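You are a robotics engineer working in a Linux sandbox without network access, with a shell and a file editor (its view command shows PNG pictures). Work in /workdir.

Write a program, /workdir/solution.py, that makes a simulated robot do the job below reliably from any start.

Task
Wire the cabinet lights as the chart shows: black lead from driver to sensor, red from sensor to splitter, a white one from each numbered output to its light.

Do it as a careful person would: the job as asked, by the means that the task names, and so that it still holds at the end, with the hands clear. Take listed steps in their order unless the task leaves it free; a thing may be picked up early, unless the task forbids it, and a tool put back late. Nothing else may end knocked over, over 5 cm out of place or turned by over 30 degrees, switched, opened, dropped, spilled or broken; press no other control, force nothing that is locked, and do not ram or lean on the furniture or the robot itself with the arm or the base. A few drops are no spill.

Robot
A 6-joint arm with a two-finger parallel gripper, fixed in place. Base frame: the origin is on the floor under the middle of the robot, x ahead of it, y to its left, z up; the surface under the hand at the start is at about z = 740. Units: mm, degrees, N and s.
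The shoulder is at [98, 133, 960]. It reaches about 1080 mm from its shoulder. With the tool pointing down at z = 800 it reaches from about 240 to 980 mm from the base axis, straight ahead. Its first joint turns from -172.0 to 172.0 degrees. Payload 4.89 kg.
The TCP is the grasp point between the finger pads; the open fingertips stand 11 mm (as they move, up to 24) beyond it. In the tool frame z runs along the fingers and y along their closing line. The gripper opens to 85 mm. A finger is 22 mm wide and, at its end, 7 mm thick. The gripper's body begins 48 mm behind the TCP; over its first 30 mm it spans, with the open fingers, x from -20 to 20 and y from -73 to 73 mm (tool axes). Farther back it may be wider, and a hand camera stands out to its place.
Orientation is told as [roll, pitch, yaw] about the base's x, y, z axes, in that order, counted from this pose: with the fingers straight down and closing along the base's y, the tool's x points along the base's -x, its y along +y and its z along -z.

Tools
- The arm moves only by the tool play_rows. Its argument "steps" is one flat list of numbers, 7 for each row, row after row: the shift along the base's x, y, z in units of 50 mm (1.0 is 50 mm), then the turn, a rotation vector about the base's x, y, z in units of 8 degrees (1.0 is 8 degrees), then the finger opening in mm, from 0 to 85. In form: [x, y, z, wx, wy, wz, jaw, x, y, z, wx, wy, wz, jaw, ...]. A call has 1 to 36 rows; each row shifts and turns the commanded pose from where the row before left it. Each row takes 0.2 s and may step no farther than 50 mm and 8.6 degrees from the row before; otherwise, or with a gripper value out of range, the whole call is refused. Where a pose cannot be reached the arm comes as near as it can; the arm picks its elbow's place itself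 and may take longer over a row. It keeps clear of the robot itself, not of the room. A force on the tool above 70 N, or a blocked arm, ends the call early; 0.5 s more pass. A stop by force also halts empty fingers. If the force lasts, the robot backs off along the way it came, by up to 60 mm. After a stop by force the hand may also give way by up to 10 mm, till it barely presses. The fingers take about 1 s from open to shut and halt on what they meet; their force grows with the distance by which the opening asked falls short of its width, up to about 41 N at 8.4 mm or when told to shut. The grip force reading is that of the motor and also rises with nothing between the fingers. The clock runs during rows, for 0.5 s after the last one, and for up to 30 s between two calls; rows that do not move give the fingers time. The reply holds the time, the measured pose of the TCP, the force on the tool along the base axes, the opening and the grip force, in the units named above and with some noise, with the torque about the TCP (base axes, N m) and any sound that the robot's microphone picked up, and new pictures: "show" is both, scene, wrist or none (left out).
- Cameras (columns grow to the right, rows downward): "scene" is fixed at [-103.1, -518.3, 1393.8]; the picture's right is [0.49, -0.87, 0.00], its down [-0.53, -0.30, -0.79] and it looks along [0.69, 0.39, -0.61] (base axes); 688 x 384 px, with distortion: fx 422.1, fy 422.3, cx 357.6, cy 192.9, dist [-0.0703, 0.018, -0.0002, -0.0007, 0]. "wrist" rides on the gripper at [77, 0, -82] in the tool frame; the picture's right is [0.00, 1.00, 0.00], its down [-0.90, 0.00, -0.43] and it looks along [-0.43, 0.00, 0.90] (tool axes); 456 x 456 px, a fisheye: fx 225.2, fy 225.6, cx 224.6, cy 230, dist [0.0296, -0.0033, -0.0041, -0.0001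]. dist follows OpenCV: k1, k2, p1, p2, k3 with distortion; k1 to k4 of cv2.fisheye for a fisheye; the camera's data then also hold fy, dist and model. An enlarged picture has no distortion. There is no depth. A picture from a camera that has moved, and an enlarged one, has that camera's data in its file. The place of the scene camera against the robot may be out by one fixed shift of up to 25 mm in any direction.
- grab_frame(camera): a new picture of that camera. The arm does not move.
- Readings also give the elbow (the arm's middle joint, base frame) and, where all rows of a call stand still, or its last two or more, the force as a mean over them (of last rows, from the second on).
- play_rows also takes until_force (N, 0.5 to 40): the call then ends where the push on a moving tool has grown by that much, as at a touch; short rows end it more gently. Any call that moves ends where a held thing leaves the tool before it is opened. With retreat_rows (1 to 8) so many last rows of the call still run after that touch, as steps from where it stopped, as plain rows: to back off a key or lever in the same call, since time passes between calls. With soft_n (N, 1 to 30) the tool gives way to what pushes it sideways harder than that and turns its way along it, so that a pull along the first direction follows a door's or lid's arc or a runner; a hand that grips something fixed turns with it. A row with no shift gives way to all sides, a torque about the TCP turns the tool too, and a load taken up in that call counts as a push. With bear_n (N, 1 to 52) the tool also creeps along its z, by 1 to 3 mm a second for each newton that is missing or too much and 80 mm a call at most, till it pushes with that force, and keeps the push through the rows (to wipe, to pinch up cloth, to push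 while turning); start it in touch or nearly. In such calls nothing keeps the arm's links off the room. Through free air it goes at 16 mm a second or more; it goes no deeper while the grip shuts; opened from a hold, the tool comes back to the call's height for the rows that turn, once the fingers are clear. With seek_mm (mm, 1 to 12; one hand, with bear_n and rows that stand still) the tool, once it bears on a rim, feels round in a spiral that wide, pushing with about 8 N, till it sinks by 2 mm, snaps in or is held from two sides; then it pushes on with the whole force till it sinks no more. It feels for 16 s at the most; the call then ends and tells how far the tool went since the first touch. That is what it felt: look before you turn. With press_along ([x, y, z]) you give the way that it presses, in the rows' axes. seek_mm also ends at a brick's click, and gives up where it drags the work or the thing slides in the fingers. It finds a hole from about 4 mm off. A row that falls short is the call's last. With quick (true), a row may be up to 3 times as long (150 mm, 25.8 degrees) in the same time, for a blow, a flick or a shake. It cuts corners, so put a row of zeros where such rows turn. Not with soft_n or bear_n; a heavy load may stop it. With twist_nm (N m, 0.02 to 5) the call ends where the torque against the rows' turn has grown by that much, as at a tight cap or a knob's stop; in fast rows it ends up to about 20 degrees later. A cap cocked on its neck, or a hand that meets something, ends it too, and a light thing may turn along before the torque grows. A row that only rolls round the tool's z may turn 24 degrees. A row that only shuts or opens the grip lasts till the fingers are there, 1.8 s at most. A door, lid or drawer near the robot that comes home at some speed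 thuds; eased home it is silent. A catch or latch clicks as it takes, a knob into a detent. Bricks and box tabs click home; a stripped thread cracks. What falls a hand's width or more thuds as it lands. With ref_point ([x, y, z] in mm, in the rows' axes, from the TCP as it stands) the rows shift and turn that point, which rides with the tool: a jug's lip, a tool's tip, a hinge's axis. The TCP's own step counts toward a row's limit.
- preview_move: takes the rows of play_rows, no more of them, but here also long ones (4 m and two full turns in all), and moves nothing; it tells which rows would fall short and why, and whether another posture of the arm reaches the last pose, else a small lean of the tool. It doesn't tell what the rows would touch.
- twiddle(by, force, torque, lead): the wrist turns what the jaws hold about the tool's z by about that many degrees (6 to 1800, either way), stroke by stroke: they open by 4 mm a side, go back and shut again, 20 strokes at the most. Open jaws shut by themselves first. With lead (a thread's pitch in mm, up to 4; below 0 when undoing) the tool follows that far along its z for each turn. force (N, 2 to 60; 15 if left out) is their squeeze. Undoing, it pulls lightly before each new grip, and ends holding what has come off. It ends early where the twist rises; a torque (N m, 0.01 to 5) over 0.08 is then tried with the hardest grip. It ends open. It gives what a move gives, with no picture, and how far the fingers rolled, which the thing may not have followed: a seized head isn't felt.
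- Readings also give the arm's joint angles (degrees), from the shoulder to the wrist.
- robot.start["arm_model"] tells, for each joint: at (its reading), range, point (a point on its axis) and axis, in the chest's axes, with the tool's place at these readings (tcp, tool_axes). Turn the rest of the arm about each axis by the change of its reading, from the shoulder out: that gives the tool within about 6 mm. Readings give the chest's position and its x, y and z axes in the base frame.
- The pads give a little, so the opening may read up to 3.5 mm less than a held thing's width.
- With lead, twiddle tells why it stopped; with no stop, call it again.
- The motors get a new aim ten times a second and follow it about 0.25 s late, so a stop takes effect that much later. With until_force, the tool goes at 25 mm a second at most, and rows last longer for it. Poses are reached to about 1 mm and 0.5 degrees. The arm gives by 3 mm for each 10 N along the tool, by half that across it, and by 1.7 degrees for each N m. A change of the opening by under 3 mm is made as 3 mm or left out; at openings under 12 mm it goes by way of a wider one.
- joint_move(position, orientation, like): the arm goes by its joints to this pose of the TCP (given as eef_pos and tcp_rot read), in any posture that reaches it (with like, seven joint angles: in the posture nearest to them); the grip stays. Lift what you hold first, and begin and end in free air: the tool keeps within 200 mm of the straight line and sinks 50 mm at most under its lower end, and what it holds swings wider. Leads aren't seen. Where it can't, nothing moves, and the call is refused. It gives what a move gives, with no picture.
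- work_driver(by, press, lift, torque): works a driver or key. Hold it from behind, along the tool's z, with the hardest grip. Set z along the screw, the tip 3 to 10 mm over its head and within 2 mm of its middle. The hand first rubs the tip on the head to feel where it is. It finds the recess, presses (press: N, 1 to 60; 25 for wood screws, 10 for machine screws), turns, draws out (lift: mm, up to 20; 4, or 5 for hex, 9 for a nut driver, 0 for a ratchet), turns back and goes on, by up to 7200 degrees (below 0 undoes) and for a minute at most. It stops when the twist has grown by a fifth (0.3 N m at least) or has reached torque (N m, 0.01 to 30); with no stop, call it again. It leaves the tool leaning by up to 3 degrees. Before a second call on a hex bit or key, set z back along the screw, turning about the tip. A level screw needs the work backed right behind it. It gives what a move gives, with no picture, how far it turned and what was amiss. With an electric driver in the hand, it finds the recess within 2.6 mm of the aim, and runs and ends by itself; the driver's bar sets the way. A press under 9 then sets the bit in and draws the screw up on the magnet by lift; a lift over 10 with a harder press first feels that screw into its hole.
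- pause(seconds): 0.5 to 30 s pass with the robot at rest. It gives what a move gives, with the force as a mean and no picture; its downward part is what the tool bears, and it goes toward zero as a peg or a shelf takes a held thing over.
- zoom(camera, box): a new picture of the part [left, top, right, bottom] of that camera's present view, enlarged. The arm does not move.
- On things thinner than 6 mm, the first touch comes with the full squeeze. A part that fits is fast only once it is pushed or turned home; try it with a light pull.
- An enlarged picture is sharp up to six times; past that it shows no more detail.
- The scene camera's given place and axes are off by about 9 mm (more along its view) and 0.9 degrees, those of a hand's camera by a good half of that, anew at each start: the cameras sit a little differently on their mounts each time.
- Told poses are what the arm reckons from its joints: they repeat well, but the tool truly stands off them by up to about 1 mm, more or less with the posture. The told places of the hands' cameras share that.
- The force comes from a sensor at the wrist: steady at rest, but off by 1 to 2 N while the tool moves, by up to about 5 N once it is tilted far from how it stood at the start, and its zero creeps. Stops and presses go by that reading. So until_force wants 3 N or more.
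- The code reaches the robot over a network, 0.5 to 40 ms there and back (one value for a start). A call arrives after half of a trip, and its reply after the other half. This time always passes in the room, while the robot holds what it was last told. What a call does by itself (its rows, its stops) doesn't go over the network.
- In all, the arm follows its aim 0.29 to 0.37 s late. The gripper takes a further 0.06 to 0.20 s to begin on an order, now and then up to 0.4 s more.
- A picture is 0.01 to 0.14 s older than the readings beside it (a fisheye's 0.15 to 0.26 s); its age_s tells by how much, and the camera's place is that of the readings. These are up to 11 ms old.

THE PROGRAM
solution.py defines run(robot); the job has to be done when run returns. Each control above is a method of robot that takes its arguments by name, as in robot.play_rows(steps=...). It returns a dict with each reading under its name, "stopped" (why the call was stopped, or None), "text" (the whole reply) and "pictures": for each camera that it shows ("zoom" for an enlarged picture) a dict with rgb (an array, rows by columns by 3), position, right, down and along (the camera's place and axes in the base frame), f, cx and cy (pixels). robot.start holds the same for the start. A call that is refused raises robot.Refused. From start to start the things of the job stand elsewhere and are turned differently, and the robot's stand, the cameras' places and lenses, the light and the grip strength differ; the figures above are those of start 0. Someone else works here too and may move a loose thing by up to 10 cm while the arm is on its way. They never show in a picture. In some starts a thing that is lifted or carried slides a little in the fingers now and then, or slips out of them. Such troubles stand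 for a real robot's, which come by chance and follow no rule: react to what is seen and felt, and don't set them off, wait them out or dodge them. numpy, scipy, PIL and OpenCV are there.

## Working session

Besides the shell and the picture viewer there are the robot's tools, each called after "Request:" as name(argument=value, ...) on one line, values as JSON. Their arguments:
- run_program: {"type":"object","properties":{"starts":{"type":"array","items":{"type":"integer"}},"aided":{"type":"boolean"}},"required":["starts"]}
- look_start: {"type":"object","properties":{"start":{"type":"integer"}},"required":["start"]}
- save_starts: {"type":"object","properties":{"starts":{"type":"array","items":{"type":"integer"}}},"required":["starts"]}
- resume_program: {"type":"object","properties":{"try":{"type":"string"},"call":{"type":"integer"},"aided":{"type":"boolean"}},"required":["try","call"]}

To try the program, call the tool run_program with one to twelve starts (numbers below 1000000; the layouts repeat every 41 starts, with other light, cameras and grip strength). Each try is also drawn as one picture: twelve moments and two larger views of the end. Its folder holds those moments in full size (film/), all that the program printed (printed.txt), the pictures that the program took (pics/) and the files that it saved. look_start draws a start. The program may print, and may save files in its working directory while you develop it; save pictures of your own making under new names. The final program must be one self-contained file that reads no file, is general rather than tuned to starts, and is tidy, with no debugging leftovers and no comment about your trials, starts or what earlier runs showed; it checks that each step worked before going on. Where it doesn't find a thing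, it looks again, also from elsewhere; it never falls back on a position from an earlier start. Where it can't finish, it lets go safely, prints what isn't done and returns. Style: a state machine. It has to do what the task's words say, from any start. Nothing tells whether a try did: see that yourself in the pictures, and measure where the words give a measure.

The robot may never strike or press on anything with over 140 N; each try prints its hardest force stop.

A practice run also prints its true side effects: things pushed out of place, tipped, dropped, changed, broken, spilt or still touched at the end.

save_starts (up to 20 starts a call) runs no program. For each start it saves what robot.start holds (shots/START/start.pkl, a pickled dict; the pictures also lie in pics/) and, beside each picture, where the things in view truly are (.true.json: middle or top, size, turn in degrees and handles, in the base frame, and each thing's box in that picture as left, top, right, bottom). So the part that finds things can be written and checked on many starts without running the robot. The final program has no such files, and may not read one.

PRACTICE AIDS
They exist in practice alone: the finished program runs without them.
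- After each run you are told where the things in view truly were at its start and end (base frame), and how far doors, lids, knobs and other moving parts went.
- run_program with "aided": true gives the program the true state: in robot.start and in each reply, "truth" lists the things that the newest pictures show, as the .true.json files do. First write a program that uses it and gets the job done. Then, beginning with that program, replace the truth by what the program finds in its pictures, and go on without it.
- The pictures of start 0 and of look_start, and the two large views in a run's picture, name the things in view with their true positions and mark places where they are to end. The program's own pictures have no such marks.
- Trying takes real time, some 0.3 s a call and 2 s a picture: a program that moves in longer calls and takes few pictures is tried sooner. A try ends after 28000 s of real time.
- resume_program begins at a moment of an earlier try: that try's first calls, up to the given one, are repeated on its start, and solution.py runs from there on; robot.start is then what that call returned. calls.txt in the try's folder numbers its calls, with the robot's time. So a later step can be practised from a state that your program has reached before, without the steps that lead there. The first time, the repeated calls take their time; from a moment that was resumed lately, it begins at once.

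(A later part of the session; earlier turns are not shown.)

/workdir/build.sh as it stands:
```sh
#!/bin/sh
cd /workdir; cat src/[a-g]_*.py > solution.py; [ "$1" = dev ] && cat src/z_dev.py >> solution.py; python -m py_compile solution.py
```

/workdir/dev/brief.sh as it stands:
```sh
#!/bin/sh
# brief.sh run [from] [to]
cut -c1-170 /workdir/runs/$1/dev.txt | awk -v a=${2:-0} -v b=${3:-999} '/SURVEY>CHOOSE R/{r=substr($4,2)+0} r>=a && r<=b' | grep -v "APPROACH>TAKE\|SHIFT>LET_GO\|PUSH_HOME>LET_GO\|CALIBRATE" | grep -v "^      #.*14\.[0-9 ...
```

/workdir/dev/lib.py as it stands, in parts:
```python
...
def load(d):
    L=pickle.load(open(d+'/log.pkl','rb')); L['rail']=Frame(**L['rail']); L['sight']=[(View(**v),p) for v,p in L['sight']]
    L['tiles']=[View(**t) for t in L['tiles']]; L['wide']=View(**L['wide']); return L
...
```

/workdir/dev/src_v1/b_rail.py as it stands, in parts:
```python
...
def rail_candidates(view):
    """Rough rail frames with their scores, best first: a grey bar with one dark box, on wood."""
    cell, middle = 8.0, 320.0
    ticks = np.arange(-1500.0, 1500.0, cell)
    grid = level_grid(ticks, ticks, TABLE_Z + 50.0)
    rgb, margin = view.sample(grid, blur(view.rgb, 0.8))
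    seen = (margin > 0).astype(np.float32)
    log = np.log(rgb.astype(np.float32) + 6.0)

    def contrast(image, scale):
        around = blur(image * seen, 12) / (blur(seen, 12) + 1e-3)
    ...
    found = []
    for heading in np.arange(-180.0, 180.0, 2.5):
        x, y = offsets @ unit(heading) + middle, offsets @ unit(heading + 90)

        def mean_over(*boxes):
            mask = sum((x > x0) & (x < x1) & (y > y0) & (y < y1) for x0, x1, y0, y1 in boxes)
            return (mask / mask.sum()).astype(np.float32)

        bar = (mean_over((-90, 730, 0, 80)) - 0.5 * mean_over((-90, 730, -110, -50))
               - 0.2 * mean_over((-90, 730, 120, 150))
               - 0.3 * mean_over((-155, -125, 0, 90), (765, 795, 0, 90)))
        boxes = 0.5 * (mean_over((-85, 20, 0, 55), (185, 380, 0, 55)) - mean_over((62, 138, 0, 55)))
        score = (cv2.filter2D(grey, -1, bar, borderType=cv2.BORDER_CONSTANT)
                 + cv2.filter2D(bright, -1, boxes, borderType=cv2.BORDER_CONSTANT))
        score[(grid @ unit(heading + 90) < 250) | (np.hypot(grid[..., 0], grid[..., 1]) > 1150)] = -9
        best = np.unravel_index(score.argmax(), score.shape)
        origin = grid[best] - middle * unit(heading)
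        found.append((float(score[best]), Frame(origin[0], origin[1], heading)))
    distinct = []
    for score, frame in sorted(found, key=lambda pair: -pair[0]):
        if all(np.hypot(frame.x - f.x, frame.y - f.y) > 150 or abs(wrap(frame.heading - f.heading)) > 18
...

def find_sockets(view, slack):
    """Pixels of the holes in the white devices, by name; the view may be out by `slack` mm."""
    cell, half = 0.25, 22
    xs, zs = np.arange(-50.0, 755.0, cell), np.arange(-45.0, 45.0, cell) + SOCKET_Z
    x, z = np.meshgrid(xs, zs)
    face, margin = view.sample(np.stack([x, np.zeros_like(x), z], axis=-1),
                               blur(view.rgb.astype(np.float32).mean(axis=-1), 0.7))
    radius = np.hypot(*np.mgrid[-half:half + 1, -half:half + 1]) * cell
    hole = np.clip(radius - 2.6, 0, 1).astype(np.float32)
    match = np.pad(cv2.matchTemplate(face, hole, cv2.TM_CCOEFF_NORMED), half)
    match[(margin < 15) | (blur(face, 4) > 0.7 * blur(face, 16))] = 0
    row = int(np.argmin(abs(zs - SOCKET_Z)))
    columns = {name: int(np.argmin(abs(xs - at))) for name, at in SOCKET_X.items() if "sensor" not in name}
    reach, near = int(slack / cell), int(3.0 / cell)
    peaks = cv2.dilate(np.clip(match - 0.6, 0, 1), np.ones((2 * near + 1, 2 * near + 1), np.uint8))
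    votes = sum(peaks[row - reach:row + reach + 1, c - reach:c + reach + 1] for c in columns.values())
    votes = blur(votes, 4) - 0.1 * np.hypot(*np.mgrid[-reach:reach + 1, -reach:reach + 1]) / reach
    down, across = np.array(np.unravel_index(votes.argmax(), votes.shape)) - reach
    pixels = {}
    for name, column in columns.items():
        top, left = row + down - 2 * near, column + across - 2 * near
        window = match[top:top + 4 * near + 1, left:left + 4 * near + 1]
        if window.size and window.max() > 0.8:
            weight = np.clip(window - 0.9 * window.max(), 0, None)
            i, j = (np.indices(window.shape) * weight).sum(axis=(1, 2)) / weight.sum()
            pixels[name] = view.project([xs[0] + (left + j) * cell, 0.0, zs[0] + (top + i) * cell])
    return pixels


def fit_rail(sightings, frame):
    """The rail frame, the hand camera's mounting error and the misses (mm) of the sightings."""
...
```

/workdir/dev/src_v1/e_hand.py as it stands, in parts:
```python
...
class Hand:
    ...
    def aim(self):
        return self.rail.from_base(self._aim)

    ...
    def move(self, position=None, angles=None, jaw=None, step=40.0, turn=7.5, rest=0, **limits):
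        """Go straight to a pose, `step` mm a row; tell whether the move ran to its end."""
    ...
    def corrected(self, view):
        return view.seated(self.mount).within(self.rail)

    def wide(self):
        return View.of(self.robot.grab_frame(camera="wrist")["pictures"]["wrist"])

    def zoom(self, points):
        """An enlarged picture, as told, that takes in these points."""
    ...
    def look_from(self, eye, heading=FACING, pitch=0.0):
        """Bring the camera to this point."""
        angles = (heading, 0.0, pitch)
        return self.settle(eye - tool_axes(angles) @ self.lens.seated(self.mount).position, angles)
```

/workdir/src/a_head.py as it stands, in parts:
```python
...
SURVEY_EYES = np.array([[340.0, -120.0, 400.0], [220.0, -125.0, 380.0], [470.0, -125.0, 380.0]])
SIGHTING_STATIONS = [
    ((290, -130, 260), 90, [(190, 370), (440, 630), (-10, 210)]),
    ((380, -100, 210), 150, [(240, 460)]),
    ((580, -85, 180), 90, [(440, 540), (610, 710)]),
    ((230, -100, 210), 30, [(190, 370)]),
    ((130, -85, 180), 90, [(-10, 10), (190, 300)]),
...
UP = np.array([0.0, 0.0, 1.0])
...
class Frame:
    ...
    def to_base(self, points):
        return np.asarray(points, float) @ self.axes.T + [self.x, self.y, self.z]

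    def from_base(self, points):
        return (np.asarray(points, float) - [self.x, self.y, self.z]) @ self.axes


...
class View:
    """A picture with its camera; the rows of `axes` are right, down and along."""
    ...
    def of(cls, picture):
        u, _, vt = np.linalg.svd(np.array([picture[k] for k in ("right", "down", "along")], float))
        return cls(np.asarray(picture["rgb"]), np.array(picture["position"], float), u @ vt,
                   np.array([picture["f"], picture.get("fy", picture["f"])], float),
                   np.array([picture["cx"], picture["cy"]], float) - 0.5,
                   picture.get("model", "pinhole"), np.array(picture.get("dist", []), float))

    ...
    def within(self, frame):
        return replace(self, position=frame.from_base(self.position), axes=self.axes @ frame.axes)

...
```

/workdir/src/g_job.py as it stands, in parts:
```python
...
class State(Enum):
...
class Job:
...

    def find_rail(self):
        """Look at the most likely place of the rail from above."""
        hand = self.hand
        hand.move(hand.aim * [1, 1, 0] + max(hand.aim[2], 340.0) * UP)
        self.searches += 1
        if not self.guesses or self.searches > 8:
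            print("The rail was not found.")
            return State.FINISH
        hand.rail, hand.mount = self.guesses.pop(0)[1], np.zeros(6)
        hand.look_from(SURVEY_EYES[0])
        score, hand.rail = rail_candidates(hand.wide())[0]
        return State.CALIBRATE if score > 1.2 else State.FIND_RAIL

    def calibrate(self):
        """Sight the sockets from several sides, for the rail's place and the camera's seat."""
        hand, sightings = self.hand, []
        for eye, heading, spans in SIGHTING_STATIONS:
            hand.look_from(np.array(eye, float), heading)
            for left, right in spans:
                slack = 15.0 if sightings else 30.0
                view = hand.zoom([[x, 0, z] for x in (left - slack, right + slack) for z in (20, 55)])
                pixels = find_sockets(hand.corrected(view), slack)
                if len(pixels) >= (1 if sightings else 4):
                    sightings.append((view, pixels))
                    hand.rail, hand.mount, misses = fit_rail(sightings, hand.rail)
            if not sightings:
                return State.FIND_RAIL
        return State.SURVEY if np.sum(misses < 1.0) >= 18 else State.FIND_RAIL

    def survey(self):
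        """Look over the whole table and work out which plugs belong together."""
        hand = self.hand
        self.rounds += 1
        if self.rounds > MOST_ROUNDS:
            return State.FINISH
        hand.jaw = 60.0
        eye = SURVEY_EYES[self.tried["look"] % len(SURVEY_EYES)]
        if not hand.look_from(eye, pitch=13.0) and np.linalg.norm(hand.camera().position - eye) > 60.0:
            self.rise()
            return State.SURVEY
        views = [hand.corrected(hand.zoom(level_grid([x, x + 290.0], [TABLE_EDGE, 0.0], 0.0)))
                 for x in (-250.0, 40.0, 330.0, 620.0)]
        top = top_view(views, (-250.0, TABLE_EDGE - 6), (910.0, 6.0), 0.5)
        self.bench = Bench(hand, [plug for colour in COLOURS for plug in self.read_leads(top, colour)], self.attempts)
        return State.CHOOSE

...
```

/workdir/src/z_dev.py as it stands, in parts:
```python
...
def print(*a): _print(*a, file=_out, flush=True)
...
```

```bash
cd /workdir; python - <<'E'
import re
p='src/g_job.py'; s=open(p).read()
old=s[s.index("    def find_rail(self):"):s.index("    def survey(self):")]
new='''    def find_rail(self):
        """Look at the most likely place of the rail from above."""
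        hand = self.hand
        hand.move(hand.aim * [1, 1, 0] + max(hand.aim[2], 340.0) * UP)
        self.searches += 1
        if not self.guesses or self.searches > 8:
            print("The rail was not found.")
            return State.FINISH
        guess = self.guesses.pop(0)[1]
        hand.rail, hand.mount = guess, np.zeros(6)
        hand.look_from(SURVEY_EYES[0])
        score, hand.rail = rail_candidates(hand.wide())[0]
        if score < 1.2:
            return State.FIND_RAIL
        if np.linalg.norm(guess.from_base(hand.rail.to_base(SURVEY_EYES[0])) - SURVEY_EYES[0]) > 100.0:
            self.guesses.insert(0, (score, hand.rail))
            return State.FIND_RAIL
        return State.CALIBRATE

    def calibrate(self):
        """Sight the sockets from several sides, for the rail's place and the camera's seat."""
        hand, sightings = self.hand, []
        for eye, heading, spans in SIGHTING_STATIONS:
            hand.look_from(np.array(eye, float), heading)
            for left, right in spans:
                slack, depths = (15.0, [0.0]) if sightings else (30.0, [0.0, -12.0, 12.0, -24.0, 24.0, -36.0, 36.0])
                view = hand.zoom([[x, 0, z] for x in (left - slack, right + slack) for z in (20, 55)])
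                pixels = max((find_sockets(hand.corrected(view), slack, y) for y in depths), key=len)
                if len(pixels) >= (1 if sightings else 4):
                    sightings.append((view, pixels))
                    hand.rail, hand.mount, misses = fit_rail(sightings, hand.rail)
            if not sightings:
                return State.FIND_RAIL
        return State.SURVEY if np.sum(misses < 1.0) >= 18 else State.FIND_RAIL

'''
s=s.replace(old,new); open(p,'w').write(s)
p='src/b_rail.py'; s=open(p).read()
s=s.replace('def find_sockets(view, slack):\n    """Pixels of the holes in the white devices, by name; the view may be out by `slack` mm."""','def find_sockets(view, slack, y):\n    """Pixels of the holes in the white devices, by name, sought on a face at y within `slack` mm."""')
s=s.replace("np.stack([x, np.zeros_like(x), z], axis=-1)","np.stack([x, np.full_like(x, y), z], axis=-1)")
s=s.replace("(left + j) * cell, 0.0, zs[0]","(left + j) * cell, y, zs[0]")
open(p,'w').write(s)
E
cd dev; cat > c5.py <<'E'
exec(open('/workdir/dev/lib.py').read())
from PIL import Image
import os
def pic(p):
    j=json.load(open(p+'.json')); j['rgb']=np.array(Image.open(p+'.png').convert('RGB')); return j
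for d in sorted(glob.glob('/workdir/runs/017_*/pics/')):
  for w,z in (('004','006'),('012','015'),('021','024')):
    if not os.path.exists(d+w+'_wrist.png'): continue
    c=rail_candidates(View.of(pic(d+w+'_wrist')))
    v=View.of(pic(d+z+'_zoom')); t=time.time()
    r=[find_sockets(v.within(c[0][1]),30,y) for y in (0,-12,12,-24,24,-36,36)]
    b=max(r,key=len); f,m,mis=fit_rail([(v,b)],c[0][1])
    print(d[-14:-6],'%.2f'%c[0][0],np.round([c[0][1].x,c[0][1].y,c[0][1].heading]),[len(x) for x in r],np.round([f.x,f.y,f.heading],1),mis.round(1),'%.1f'%(time.time()-t))
E
python c5.py
```

```text
7_start1 1.67 [516. 780. -90.] [5, 0, 5, 0, 3, 0, 2] [525.6 777.9 -89.8] [0.2 0.3 0.1 0.  0.1] 1.1
_start11 1.90 [ 772. -676. -180.] [5, 0, 5, 0, 2, 0, 0] [ 777.2 -684.6 -180.4] [0. 0. 0. 0. 0.] 1.1
_start13 1.63 [ 756. -564. -180.] [5, 0, 5, 0, 4, 0, 0] [ 771.5 -570.9 -179.2] [0.2 0.4 0.1 0.2 0. ] 1.1
_start15 1.71 [ 612. -620. -180.] [5, 2, 5, 0, 0, 0, 0] [ 631.7 -625.3 -179.6] [0. 0. 0. 0. 0.] 1.1
_start16 1.69 [ 708. -564. -180.] [5, 3, 4, 0, 3, 0, 0] [ 722.8 -565.4 -179.7] [0.1 0.  0.  0.  0. ] 1.0
_start17 1.79 [ 932. -216. -132.] [4, 3, 4, 0, 2, 0, 0] [ 954.9 -212.8 -135. ] [0. 0. 0. 0.] 1.0
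7_start2 1.65 [ 660. -670. -178.] [4, 3, 3, 0, 0, 0, 0] [ 677.7 -681.2 -180.2] [0.1 0.  0.1 0.1] 1.0
7_start3 1.89 [ 862. -154. -135.] [5, 0, 5, 0, 3, 0, 0] [ 879.9 -144.3 -134.6] [0.1 0.  0.1 0.1 0.2] 1.0
7_start4 1.66 [ 604. -716. -180.] [5, 2, 5, 0, 3, 0, 0] [ 621.2 -723.6 -179.9] [0.2 0.3 0.  0.1 0.1] 1.1
7_start5 1.75 [ 692. -654. -178.] [3, 2, 5, 0, 0, 0, 0] [ 721.7 -669.5 -179.5] [0.1 0.1 0.1 0.  0.1] 1.1
7_start5 1.49 [ 692. -636. -180.] [0, 0, 2, 0, 3, 0, 5] [ 721.4 -668.6 -179.6] [0.1 0.  0.1 0.  0. ] 1.1
7_start5 1.38 [ 732. -628. -180.] [0, 0, 3, 0, 3, 0, 5] [ 720.3 -666.8 -179.2] [0.1 0.3 0.1 0.1 0.1] 1.1
7_start8 1.82 [ 660. -558. -178.] [4, 3, 4, 0, 2, 0, 0] [ 677.9 -573.5 -180.1] [0. 0. 0. 0.] 1.0
7_start9 1.67 [ 764. -614. -178.] [4, 4, 5, 0, 0, 0, 0] [ 773.5 -624.7 -179.4] [0.1 0.2 0.1 0.4 0.4] 1.0
```

```bash
cd /workdir; python - <<'E'
p='src/b_rail.py'; s=open(p).read()
s=s.replace("cell, middle = 8.0, 320.0","cell, middle = 8.0, 335.0")
old=s[s.index("        bar = (mean_over"):s.index("        score = (cv2.filter2D")]
new='''        bar = (mean_over((-75, 745, 8, 88)) - 0.5 * mean_over((-75, 745, -102, -42))
               - 0.2 * mean_over((-75, 745, 128, 158))
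               - 0.3 * mean_over((-140, -110, 8, 98), (780, 810, 8, 98)))
        boxes = 0.5 * (mean_over((-70, 35, 8, 63), (200, 395, 8, 63)) - mean_over((77, 153, 8, 63)))
'''
s=s.replace(old,new); open(p,'w').write(s)
E
cd dev; python c5.py
```

```text
7_start1 1.67 [508. 795. -90.] [0, 0, 5, 0, 5, 0, 2] [526.8 780.7 -90. ] [0.1 0.1 0.  0.  0.1] 1.0
_start11 1.90 [ 787. -668. -180.] [4, 0, 5, 0, 4, 0, 2] [ 777.6 -684.2 -180.4] [0. 0. 0. 0. 0.] 0.9
_start13 1.63 [ 771. -556. -180.] [2, 0, 5, 0, 5, 0, 3] [ 773.5 -572.9 -179.4] [0. 0. 0. 0. 0.] 0.9
_start15 1.70 [ 627. -612. -180.] [3, 0, 5, 0, 5, 0, 0] [ 632.3 -625.1 -179.6] [0.1 0.  0.  0.  0. ] 1.0
_start16 1.69 [ 723. -556. -180.] [4, 0, 5, 0, 4, 0, 0] [ 723.2 -565.1 -179.6] [0.1 0.  0.  0.  0. ] 1.0
_start17 1.77 [ 937. -199. -135.] [0, 0, 4, 0, 5, 0, 3] [ 955.4 -212.7 -135.2] [0. 0. 0. 0. 0.] 0.9
7_start2 1.65 [ 675. -661. -178.] [4, 2, 4, 0, 3, 0, 0] [ 678.  -681.4 -180.2] [0. 0. 0. 0.] 0.9
7_start3 1.88 [ 865. -135. -135.] [0, 0, 5, 0, 5, 0, 3] [ 880.  -143.6 -134.6] [0.1 0.1 0.1 0.1 0.2] 0.9
7_start4 1.66 [ 619. -708. -180.] [4, 0, 5, 0, 5, 0, 2] [ 623.8 -725.5 -180.2] [0. 0. 0. 0. 0.] 0.9
7_start5 1.75 [ 707. -645. -178.] [3, 2, 5, 0, 5, 0, 0] [ 719.4 -667.2 -179.2] [0.2 0.4 0.1 0.1 0.1] 1.0
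7_start5 1.49 [ 707. -628. -180.] [0, 0, 2, 0, 2, 0, 4] [ 721.5 -668.5 -179.6] [0. 0. 0. 0.] 1.0
7_start5 1.37 [ 755. -627.  178.] [0, 0, 0, 0, 3, 0, 3] [ 758.7 -647.6  180.5] [0.2 6.7 0.2] 0.9
7_start8 1.81 [ 675. -549. -178.] [4, 0, 4, 0, 3, 0, 1] [ 677.7 -572.1 -180. ] [0.1 0.2 0.  0.1] 1.0
7_start9 1.67 [ 771. -605. -178.] [4, 2, 4, 0, 3, 0, 0] [ 775.1 -625.5 -179.7] [0.  0.  0.1 0.1] 0.9
```

```bash
cd /workdir; python - <<'E'
p='src/b_rail.py'; s=open(p).read()
old=s[s.index("        bar = (mean_over"):s.index("        score = (cv2.filter2D")]
new='''        bar = (mean_over((-75, 745, -8, 72)) - 0.5 * mean_over((-75, 745, -118, -58))
               - 0.2 * mean_over((-75, 745, 112, 142))
               - 0.3 * mean_over((-140, -110, -8, 82), (780, 810, -8, 82)))
        boxes = 0.5 * (mean_over((-70, 35, -8, 47), (200, 395, -8, 47)) - mean_over((77, 153, -8, 47)))
'''
s=s.replace(old,new); open(p,'w').write(s)
E
cd dev; python c5.py | cut -c1-90; cd ..; ./build.sh dev
```

```text
7_start1 1.67 [524. 795. -90.] [5, 4, 4, 0, 2, 0, 0] [527.5 780.6 -90. ] [0.1 0.1 0.  0.  
_start11 1.90 [ 787. -684. -180.] [5, 5, 3, 0, 2, 0, 0] [ 777.6 -685.  -180.4] [0. 0. 0. 0
_start13 1.63 [ 771. -572. -180.] [5, 3, 5, 0, 2, 0, 0] [ 773.5 -573.4 -179.5] [0. 0. 0. 0
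_start15 1.71 [ 627. -628. -180.] [5, 4, 4, 2, 0, 0, 0] [ 632.3 -625.8 -179.7] [0.1 0.1 0.
_start16 1.69 [ 723. -572. -180.] [5, 5, 3, 0, 0, 0, 0] [ 723.2 -565.7 -179.7] [0.1 0.  0.
_start17 1.77 [ 953. -215. -135.] [5, 4, 4, 0, 0, 0, 0] [ 955.9 -213.2 -135.2] [0. 0. 0. 0
7_start2 1.65 [ 675. -677. -178.] [4, 4, 2, 3, 0, 0, 0] [ 677.8 -681.  -180. ] [0.1 0.  0.
7_start3 1.88 [ 881. -151. -135.] [5, 5, 3, 0, 0, 0, 0] [ 880.6 -144.3 -134.6] [0.1 0.1 0.
7_start4 1.66 [ 619. -724. -180.] [5, 4, 4, 0, 0, 0, 0] [ 623.8 -725.9 -180.2] [0. 0. 0. 0
7_start5 1.75 [ 707. -661. -178.] [5, 3, 5, 2, 0, 0, 0] [ 721.8 -669.8 -179.6] [0.1 0.1 0.
7_start5 1.49 [ 707. -644. -180.] [2, 0, 3, 0, 5, 0, 5] [ 721.7 -668.8 -179.6] [0.1 0.1 0.
7_start5 1.38 [ 747. -636. -180.] [0, 0, 3, 0, 3, 0, 5] [ 722.7 -669.2 -179.6] [0. 0. 0. 0
7_start8 1.82 [ 675. -565. -178.] [4, 4, 3, 2, 0, 0, 0] [ 678.3 -573.5 -180.1] [0.  0.  0.
7_start9 1.67 [ 779. -621. -178.] [5, 4, 2, 3, 0, 0, 0] [ 775.7 -625.4 -179.6] [0.2 0.2 0.
```

Request:
run_program(starts=[1,5,14,29])

```text
start 1: the program ran to its end; ended at 581 s after 334 calls; force stops 0; side effects: none; picture: runs/018_start1/film.png
truly, at the start (base frame, mm): black lead middle [493.0, 631.0, 743.0]; black plug middle [506.0, 757.0, 747.0], turned -99.0 degrees; black plug middle [493.0, 505.0, 747.0], turned -77.0 degrees; red lead middle [477.0, 265.0, 743.0]; red plug middle [493.0, 401.0, 747.0], turned -83.0 degrees; red plug middle [462.0, 129.0, 747.0], turned -75.0 degrees; white lead middle [454.0, 566.0, 742.0]; white plug middle [491.0, 830.0, 747.0], turned -73.0 degrees; white plug middle [421.0, 301.0, 747.0], turned -85.0 degrees; white lead middle [363.0, 402.0, 742.0]; white plug middle [372.0, 668.0,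 747.0], turned -58.0 degrees; white plug middle [353.0, 135.0, 747.0], turned -35.0 degrees; white lead middle [405.0, 585.0, 743.0]; white plug middle [447.0, 847.0, 747.0], turned -86.0 degrees; white plug middle [353.0, 325.0, 747.0], turned -105.0 degrees; white lead middle [323.0, 477.0, 742.0]
truly, at the end (base frame, mm): black lead middle [443.0, 729.0, 769.0]; black plug middle [511.0, 775.0, 777.0], turned 93.0 degrees; black plug middle [511.0, 695.0, 777.0], turned 119.0 degrees; red lead middle [439.0, 606.0, 766.0]; red plug middle [511.0, 655.0, 777.0], turned 88.0 degrees; red plug middle [512.0, 575.0, 777.0], turned 3.0 degrees; white lead middle [406.0, 229.0, 753.0]; white plug middle [512.0, 414.0, 777.0], turned -117.0 degrees; white plug middle [512.0, 70.0, 777.0], turned 175.0 degrees; white lead middle [383.0, 358.0, 754.0]; white plug middle [510.0, 486.0, 777.0], turned 27.0 degrees; white plug middle [512.0, 240.0, 777.0], turned 179.0 degrees; white lead middle [398.0, 283.0, 754.0]; white plug middle [512.0, 450.0, 777.0], turned 18.0 degrees; white plug middle [511.0, 155.0, 777.0], turned -154.0 degrees; white lead middle [378.0, 418.0, 755.0]
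END seated 12 rounds 14 real 1029

start 5: the program ran to its end; ended at 596 s after 350 calls; force stops 0; side effects: none; picture: runs/018_start5/film.png
truly, at the start (base frame, mm): black lead middle [544.0, -626.0, 743.0]; black plug middle [668.0, -600.0, 747.0], turned -153.0 degrees; black plug middle [420.0, -652.0, 747.0], turned -155.0 degrees; red lead middle [172.0, -597.0, 743.0]; red plug middle [309.0, -589.0, 747.0], turned -162.0 degrees; red plug middle [36.0, -606.0, 747.0], turned -154.0 degrees; white lead middle [432.0, -556.0, 743.0]; white plug middle [696.0, -539.0, 747.0], turned -162.0 degrees; white plug middle [169.0, -577.0, 747.0], turned -168.0 degrees; white lead middle [352.0, -549.0, 744.0]; white plug middle [613.0, -565.0, 747.0], turned 167.0 degrees; white plug middle [89.0, -572.0, 747.0], turned 174.0 degrees; white lead middle [550.0, -482.0, 742.0]; white plug middle [816.0, -459.0, 747.0], turned -156.0 degrees; white plug middle [285.0, -506.0, 747.0], turned -162.0 degrees; white lead middle [247.0, -468.0, 742.0]
truly, at the end (base frame, mm): black lead middle [679.0, -593.0, 771.0]; black plug middle [725.0, -662.0, 777.0], turned 0.0 degrees; black plug middle [645.0, -661.0, 778.0], turned -90.0 degrees; red lead middle [557.0, -588.0, 766.0]; red plug middle [605.0, -662.0, 777.0], turned -95.0 degrees; red plug middle [525.0, -662.0, 777.0], turned 105.0 degrees; white lead middle [251.0, -545.0, 754.0]; white plug middle [400.0, -662.0, 777.0], turned -171.0 degrees; white plug middle [105.0, -662.0, 777.0], turned 124.0 degrees; white lead middle [178.0, -557.0, 752.0]; white plug middle [364.0, -662.0, 776.0], turned -89.0 degrees; white plug middle [20.0, -660.0, 777.0], turned 97.0 degrees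; white lead middle [399.0, -535.0, 754.0]; white plug middle [472.0, -661.0, 777.0], turned -94.0 degrees; white plug middle [275.0, -662.0, 777.0], turned 106.0 degrees; white lead middle [319.0, -537.0, 756.0]
END seated 12 rounds 15 real 1030

start 14: the program ran to its end; ended at 1091 s after 554 calls; force stops 0; side effects: none; picture: runs/018_start14/film.png
truly, at the start (base frame, mm): black lead middle [539.0, -586.0, 743.0]; black plug middle [666.0, -589.0, 747.0], turned -171.0 degrees; black plug middle [412.0, -582.0, 747.0], turned -168.0 degrees; red lead middle [170.0, -561.0, 743.0]; red plug middle [307.0, -569.0, 747.0], turned -170.0 degrees; red plug middle [34.0, -553.0, 747.0], turned -162.0 degrees; white lead middle [516.0, -607.0, 743.0]; white plug middle [783.0, -613.0, 747.0], turned -78.0 degrees; white plug middle [249.0, -598.0, 747.0], turned -157.0 degrees; white lead middle [313.0, -604.0, 743.0]; white plug middle [577.0, -570.0, 747.0], turned -168.0 degrees; white plug middle [46.0, -617.0, 747.0], turned -172.0 degrees; white lead middle [297.0, -439.0, 742.0]; white plug middle [563.0, -435.0, 747.0], turned -160.0 degrees; white plug middle [30.0, -443.0, 747.0], turned -166.0 degrees; white lead middle [215.0, -479.0, 742.0]
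truly, at the end (base frame, mm): black lead middle [597.0, -567.0, 777.0]; black plug middle [674.0, -611.0, 777.0], turned -7.0 degrees; black plug middle [594.0, -611.0, 777.0], turned 91.0 degrees; red lead middle [496.0, -549.0, 794.0]; red plug middle [555.0, -612.0, 777.0], turned -76.0 degrees; red plug middle [475.0, -612.0, 777.0], turned 120.0 degrees; white lead middle [217.0, -499.0, 753.0]; white plug middle [350.0, -612.0, 777.0], turned 60.0 degrees; white plug middle [55.0, -610.0, 777.0], turned 7.0 degrees; white lead middle [171.0, -512.0, 757.0]; white plug middle [314.0, -611.0, 777.0], turned 0.0 degrees; white plug middle [-30.0, -611.0, 777.0], turned -1.0 degrees; white lead middle [322.0, -479.0, 760.0]; white plug middle [422.0, -612.0, 777.0], turned 12.0 degrees; white plug middle [225.0, -612.0, 777.0], turned 103.0 degrees; white lead middle [278.0, -504.0, 755.0]
END seated 12 rounds 29 real 2305

start 29: the program ran to its end; ended at 107 s after 71 calls; force stops 0; side effects: none; picture: runs/018_start29/film.png
truly, at the start (base frame, mm): black lead middle [471.0, -558.0, 743.0]; black plug middle [598.0, -555.0, 747.0], turned -170.0 degrees; black plug middle [345.0, -566.0, 747.0], turned -175.0 degrees; red lead middle [122.0, -502.0, 743.0]; red plug middle [257.0, -515.0, 747.0], turned -175.0 degrees; red plug middle [-13.0, -477.0, 747.0], turned -156.0 degrees; white lead middle [431.0, -533.0, 742.0]; white plug middle [698.0, -520.0, 747.0], turned -152.0 degrees; white plug middle [164.0, -547.0, 747.0], turned -164.0 degrees; white lead middle [173.0, -481.0, 742.0]; white plug middle [436.0, -524.0, 749.0], turned -81.0 degrees; white plug middle [-89.0, -428.0, 747.0], turned 116.0 degrees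; white lead middle [326.0, -401.0, 742.0]; white plug middle [586.0, -369.0, 747.0], turned -154.0 degrees; white plug middle [66.0, -450.0, 747.0], turned -149.0 degrees; white lead middle [273.0, -412.0, 743.0]
truly, at the end (base frame, mm): black lead middle [471.0, -560.0, 743.0]; black plug middle [598.0, -561.0, 747.0], turned 177.0 degrees; black plug middle [345.0, -566.0, 747.0], turned -175.0 degrees; red lead middle [122.0, -502.0, 743.0]; red plug middle [257.0, -515.0, 747.0], turned -175.0 degrees; red plug middle [-13.0, -477.0, 747.0], turned -156.0 degrees; white lead middle [431.0, -533.0, 742.0]; white plug middle [698.0, -520.0, 747.0], turned -152.0 degrees; white plug middle [164.0, -547.0, 747.0], turned -163.0 degrees; white lead middle [173.0, -481.0, 742.0]; white plug middle [436.0, -524.0, 749.0], turned -81.0 degrees; white plug middle [-89.0, -428.0, 747.0], turned 116.0 degrees; white lead middle [326.0, -401.0, 742.0]; white plug middle [586.0, -369.0, 747.0], turned -154.0 degrees; white plug middle [66.0, -450.0, 747.0], turned -149.0 degrees; white lead middle [273.0, -412.0, 743.0]
END seated 0 rounds 9 real 149
```

```bash
cd /workdir; for s in 1 5; do echo == $s; dev/brief.sh 018_start$s; done; echo; cat runs/018_start29/dev.txt | cut -c1-200
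```

```text
== 1

#22 26s R1 b0.79/120 r0.93/127 w0.83/121 w0.93/126 w0.94/127 w0.85/123 ; driver out | plug b [ 14. -18.] h169 c2.9 j20 g0.5 a-8 (0, -25, 0) way [0, -80, 60] exp [[0, -50], [206, -37]] ; TAKE>CARRY w15.5 z30.8 ; #32 [ -0.4 -47.1 65.6] [ 0.3 0.1 -0.3] 15.3  ; #33 [ 0.4 -36.5 64.5] [-0. -0.2 -0.6] 15.3  ; #34 [ 0.3 -36.3 63.3] [-0. -0.6 -0.3] 15.3  ; #38 [ 0.2 -20.9 64. ] [ 6.4 -19.8 4.1] 14.4 snap 
#47 65s R2 b0.81/170 r0.93/177 w0.84/172 w0.86/137 w0.92/137 w0.86/173 ; sensor in | plug b [186. -63.] h30 c0.9 j26 g5.5 a-2 way [177, -64, 58] [80, -65, 58] ; TAKE>CARRY w14.0 z29.3 ; #63 [ 79.5 -14.4 59.4] [ 3.6 -11.4 1.7] 14.0 snap 
#72 103s R3 b*/0 r0.94/177 w0.83/171 w0.87/174 w0.93/177 w0.84/172 ; sensor out | plug r [374. -31.] h171 c1.3 j26 g1.0 a-2 (0, -18, 0) way [120, -120, 60] exp [[120, -50], [343, -49]] ; TAKE>CARRY w15.3 z30.5 ; #82 [120.1 -37.4 64.7] [-0.1 0. 0.5] 15.3  ; #83 [120.2 -29.4 61.8] [ 0.2 0.1 -0.2] 15.3  ; #84 [120.8 -30.4 61.6] [ 0.3 -0.1 -0.1] 15.3  ; #85 [120.6 -21.5 61.4] [ 0. -5.7 0.7] 15.3  ; #87 [120.5 -15.1 61.9] [ 2.5 -12.7 3.1] 14.8 snap 
#96 149s R4 b*/0 r0.94/177 w0.86/138 w0.83/171 w0.92/138 w0.85/173 ; splitter in | plug r [337. -82.] h16 c0.9 j26 g5.5 a-2 way [327, -81, 58] [200, -65, 58] ; TAKE>CARRY w14.0 z29.0 ; #113 [199.6 -14.5 59.4] [ 1.5 -18.4 2. ] 14.0 snap 
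#122 190s R5 b*/0 r*/0 w0.83/172 w0.87/174 w0.93/176 w0.77/167 ; light 4 | plug w [ 476. -105.] h-8 c0.4 j26 g2.0 a-2 way [745, -80, 130] exp [[705, -50], [270, -86]] ; TAKE>CARRY w14.0 z25.8 ; #137 [704.8 -15.7 56.1] [ 2.1 -12.7 2. ] 14.0 snap 
#146 238s R6 b*/0 r*/0 w0.83/171 w0.93/176 w0.85/173 w0.96/178 ; light 3 | plug w [ 451. -173.] h-18 c0.9 j26 g5.5 a-2 way [660, -80, 200] exp [[620, -50], [262, -128]] ; TAKE>CARRY w14.0 z29.8 ; #161 [620. -14.2 60.4] [ -0.4 -14.2 1.5] 14.0 snap 
#170 288s R7 b*/0 r*/0 w0.83/171 w0.80/170 w0.96/178 w0.81/170 ; light 2 | plug w [ 641. -172.] h-4 c0.4 j26 g2.0 a-2 way [535, -80, 200] exp [[535, -50], [299, -162]] ; TAKE>CARRY w14.0 z25.6 ; #186 [534.6 -15.3 56.1] [ 3.1 -20.7 4.4] 14.0 snap 
#195 336s R8 b*/0 r*/0 w0.84/172 w0.95/178 w0.81/170 w0.95/178 ; light 1 | plug w [ 565. -191.] h0 c0.4 j26 g2.0 a-2 way [490, -80, 130] exp [[450, -50], [198, -209]] ; TAKE>CARRY w14.0 z26.8 ; #209 [449.8 -15.9 57. ] [ 2.3 -8.9 -0.9] 14.0 snap 
#218 378s R9 b*/0 r*/0 w0.95/178 w0.81/170 w0.95/177 w0.87/173 ; output 4 | plug w [237. -59.] h176 c0.9 j26 g5.5 a-2 way [251, -113, 58] [361, -115, 58] ; TAKE>CARRY w14.0 z28.8 ; #234 [361.1 -14.5 59. ] [ 0.2 -15.5 2.3] 14.0 snap 
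#243 419s R10 b*/0 r*/0 w*/0 w0.81/170 w0.95/177 w0.91/175 ; SHIFT | cable w [ 553. -132.] h-173 c1.4 j14 g0.0 a0 way 90 0 0 exp [[271, -73], [620, -15]] ; #247 [ 551.8 -130.3 24.4] [0. 0.8 1.1] 13.6 13: touch was asked ; TAKE>SHIFT w1.5 z24.4
#259 452s R11 b*/0 r*/0 w*/0 w0.96/176 w0.96/177 w0.90/175 ; output 3 | plug w [268. -98.] h168 c0.4 j26 g2.0 a-2 way [268, -115, 58] [325, -115, 58] ; TAKE>CARRY w14.0 z25.1 ; #275 [324.8 -14.8 55. ] [ 0.4 -15.8 2.4] 14.0 snap 
#284 490s R12 b*/0 r*/0 w*/0 w*/0 w0.96/177 w0.91/175 ; output 2 | plug w [ 103. -153.] h175 c0.4 j26 g2.0 a-2 way [114, -155, 58] [289, -158, 58] ; TAKE>CARRY w14.0 z25.7 ; #299 [289. -15.4 56. ] [-1.8 -9.9 0.7] 14.0 snap 
#308 534s R13 b*/0 r*/0 w*/0 w*/0 w*/0 w0.87/173 ; output 1 | plug w [ 85. -225.] h161 c0.4 j26 g2.0 a-2 way [89, -223, 58] [253, -158, 58] ; TAKE>CARRY w14.0 z24.9 ; #324 [252.7 -14.8 54.9] [ 3.6 -13. 2.1] 14.0 snap 
#333 578s R14 b*/0 r*/0 w*/0 w*/0 w*/0 w*/0 ; CHOOSE>FINISH ;END seated 12 rounds 14
== 5

#22 26s R1 b0.86/123 r0.94/127 w0.92/105 w0.78/95 w0.89/43 w0.91/104 ; driver out | plug b [ 56. -75.] h-170 c0.4 j26 g2.0 a-2 way [0, -80, 60] exp [[0, -50], [220, -43]] ; TAKE>CARRY w14.0 z26.5 ; #38 [ 2.9 -13.3 56.5] [ 3.8 -17.6 1.8] 14.0 snap 
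#47 67s R2 b0.86/173 r0.94/177 w0.92/153 w0.77/139 w0.91/152 w0.90/62 ; sensor in | plug b [192. -66.] h24 c0.4 j26 g2.0 a-2 way [182, -65, 58] [80, -65, 58] ; TAKE>CARRY w14.0 z26.6 ; #64 [ 79.1 -14.4 57.2] [ 7.5 -22.1 3.2] 14.0 snap 
#73 107s R3 b*/0 r0.94/177 w0.92/156 w0.77/146 w0.90/71 w0.91/155 ; sensor out | plug r [417. -85.] h-179 c0.4 j26 g2.0 a-2 way [120, -80, 60] exp [[120, -50], [370, -83]] ; TAKE>CARRY w14.0 z27.2 ; #88 [119.6 -14. 57.4] [ 3.1 -12.4 1.9] 14.0 snap 
#97 155s R4 b*/0 r0.95/177 w0.92/164 w0.77/154 w0.89/78 w0.89/162 ; splitter in | plug r [332. -94.] h12 c0.4 j26 g2.0 a-2 way [322, -92, 58] [200, -65, 58] ; TAKE>CARRY w14.0 z27.4 ; #113 [199.2 -13.7 57. ] [ 4.8 -10. 0.3] 14.0 snap 
#122 194s R5 b*/0 r*/0 w0.92/157 w0.76/147 w0.88/77 w0.90/150 ; light 4 | plug w [ 637. -103.] h0 c0.4 j26 g2.0 a-2 way [665, -120, 200] exp [[705, -50], [299, -141]] ; TAKE>CARRY w14.0 z25.3 ; #137 [704.4 -15. 55.6] [ 0.9 -17.3 2.1] 14.0 snap 
#146 241s R6 b*/0 r*/0 w0.92/160 w0.77/151 w0.91/138 w0.96/60 ; light 3 | plug w [563. -94.] h1 c2.1 j26 g5.5 a-2 way [540, -80, 60] exp [[620, -50], [109, -127]] ; TAKE>CARRY w14.0 z30.0 ; #162 [619.4 -13.2 60.1] [ -0.4 -17.4 1.1] 14.0 snap 
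#171 280s R7 b*/0 r*/0 w0.92/176 w0.77/168 w0.96/153 w0.89/175 ; light 2 | plug w [ 745. -183.] h2 c1.1 j26 g2.0 a-2 (0, 0, -22) way [575, -80, 200] exp [[535, -50], [444, -213]] ; TAKE>CARRY w14.0 z26.6 ; #186 [534.4 -22.6 57. ] [ 1.4 -12.3 0.4] 14.0 snap 
#195 328s R8 b*/0 r*/0 w0.91/175 w0.96/176 w0.90/142 w0.95/142 ; light 1 | plug w [ 443. -169.] h4 c1.9 j26 g2.0 a-8 way [450, -80, 60] exp [[450, -50], [18, -205]] ; TAKE>CARRY w14.0 z26.7 ; #211 [449.3 -18.6 56.9] [ -0.3 -18.5 3.8] 14.0 snap 
#220 367s R9 b*/0 r*/0 w0.96/176 w0.90/175 w0.93/177 w0.95/177 ; output 4 | plug w [ 228. -115.] h175 c0.9 j26 g5.5 a-2 way [238, -114, 58] [361, -115, 58] ; TAKE>CARRY w14.0 z28.8 ; #236 [360.5 -15.6 59.5] [ 1.4 -14. 3. ] 14.0 snap 
#245 408s R10 b*/0 r*/0 w*/0 w0.90/175 w0.93/175 w0.95/177 ; output 3 | plug w [ 152. -134.] h174 c1.8 j26 g0.5 a-2 (0, -25, 0) way [167, -155, 58] [325, -158, 58] ; #250 [ 153.6 -143.5 34.5] [ 0.5 -1. 2.6] 0.0 2: the held thing left the tool ; TAKE>LET_GO w0.0 z34.5
#258 434s R11 b*/0 r*/0 w*/0 w0.96/178 w0.93/175 w0.95/177 ; output 3 | plug w [ 152. -125.] h169 c3.3 j26 g0.5 a-2 (0, -25, -12) way [167, -150, 58] [325, -153, 58] ; TAKE>CARRY w15.6 z32.2 ; #266 [ 264.5 -158.4 85.7] [-0.1 0.1 -0.1] 0.0 7: the held thing left the tool ; CARRY>LET_GO
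#274 463s R12 b*/0 r*/0 w*/0 w0.95/177 w0.93/95 w0.94/177 ; output 3 | plug w [ 187. -147.] h162 c1.1 j20 g2.0 a-8 way [199, -155, 58] [325, -158, 58] ; TAKE>CARRY w14.0 z25.0 ; #290 [324.4 -20. 55.7] [ -0.6 -15.1 3. ] 14.0 snap 
#299 505s R13 b*/0 r*/0 w*/0 w*/0 w0.92/86 w0.94/177 ; output 2 | plug w [ 211. -235.] h169 c0.4 j26 g2.0 a-2 way [211, -235, 58] [289, -140, 58] ; TAKE>CARRY w14.0 z26.6 ; #315 [288.8 -14.8 56.5] [ -2.3 -13. 2.1] 14.0 snap 
#324 546s R14 b*/0 r*/0 w*/0 w*/0 w*/0 w0.94/177 ; output 1 | plug w [ 30. -200.] h-180 c0.4 j26 g2.0 a-2 way [39, -197, 58] [253, -159, 58] ; TAKE>CARRY w14.0 z25.6 ; #340 [252.5 -14.8 56.3] [ 3.2 -13.8 3. ] 14.0 snap 
#349 592s R15 b*/0 r*/0 w*/0 w*/0 w*/0 w*/0 ; CHOOSE>FINISH ;END seated 12 rounds 15

#17 24s CALIBRATE>SURVEY (Frame(x=np.float64(625.4889277532245), y=np.float64(-574.1285808240111), heading=np.float64(-179.9908948947003), z=740.0), array([-2.32, -1.94,  2.83,  0.35,  0.43, -0.18]))
#22 27s SURVEY>CHOOSE R1 b0.62/111 r0.95/127 w0.75/117 w0.78/118 w0.91/125 w0.86/123
#22 27s CHOOSE>APPROACH driver out | plug b [ 27. -19.] h176 c1.9 j26 g0.5 a-2 (0, -25, 0) way [0, -80, 60] exp [[0, -50], [207, -17]]
#24 36s APPROACH>TAKE [ 26.7 -17.6] h176
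      #26 [ 28.4 -29.6  32.5] [-0.1 -0.4 -1.1] 25.9  stopped in row 12: touch was asked; the commanded pose now lies on the row's line, as far  
#27 42s TAKE>LET_GO w0.0 z34.7
#35 54s SURVEY>CHOOSE R2 b0.60/161 r0.95/178 w0.79/170 w0.78/168 w0.91/175 w0.87/173
#35 54s CHOOSE>SURVEY 
#40 61s SURVEY>CHOOSE R3 b0.58/159 r0.91/176 w0.72/165 w0.88/174 w0.79/168 w0.78/169
#40 61s CHOOSE>SURVEY 
#45 68s SURVEY>CHOOSE R4 b0.51/156 r0.95/177 w0.78/168 w0.82/170 w0.79/170 w0.94/177
#45 68s CHOOSE>SURVEY 
#50 75s SURVEY>CHOOSE R5 b0.59/160 r0.95/178 w0.75/167 w0.79/168 w0.92/176 w0.86/173
#50 75s CHOOSE>SURVEY 
#55 82s SURVEY>CHOOSE R6 b0.57/159 r0.92/176 w0.73/166 w0.89/174 w0.79/170 w0.79/168
#55 82s CHOOSE>SURVEY 
#60 88s SURVEY>CHOOSE R7 b0.52/156 r0.94/177 w0.87/173 w0.82/170 w0.80/170 w0.94/177
#60 88s CHOOSE>SURVEY 
#65 95s SURVEY>CHOOSE R8 b0.58/160 r0.95/178 w0.75/167 w0.79/169 w0.90/175 w0.76/167
#65 95s CHOOSE>SURVEY 
#70 102s SURVEY>CHOOSE R9 b0.58/160 r0.92/176 w0.72/165 w0.89/175 w0.78/169 w0.79/169
#70 102s CHOOSE>FINISH 
Not done: the black lead from driver out to sensor in.
Not done: the red lead from sensor out to splitter in.
Not done: the white lead from output 1 to light 1.
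Not done: the white lead from output 2 to light 2.
Not done: the white lead from output 3 to light 3.
Not done: the white lead from output 4 to light 4.
END seated 0 rounds 9
```

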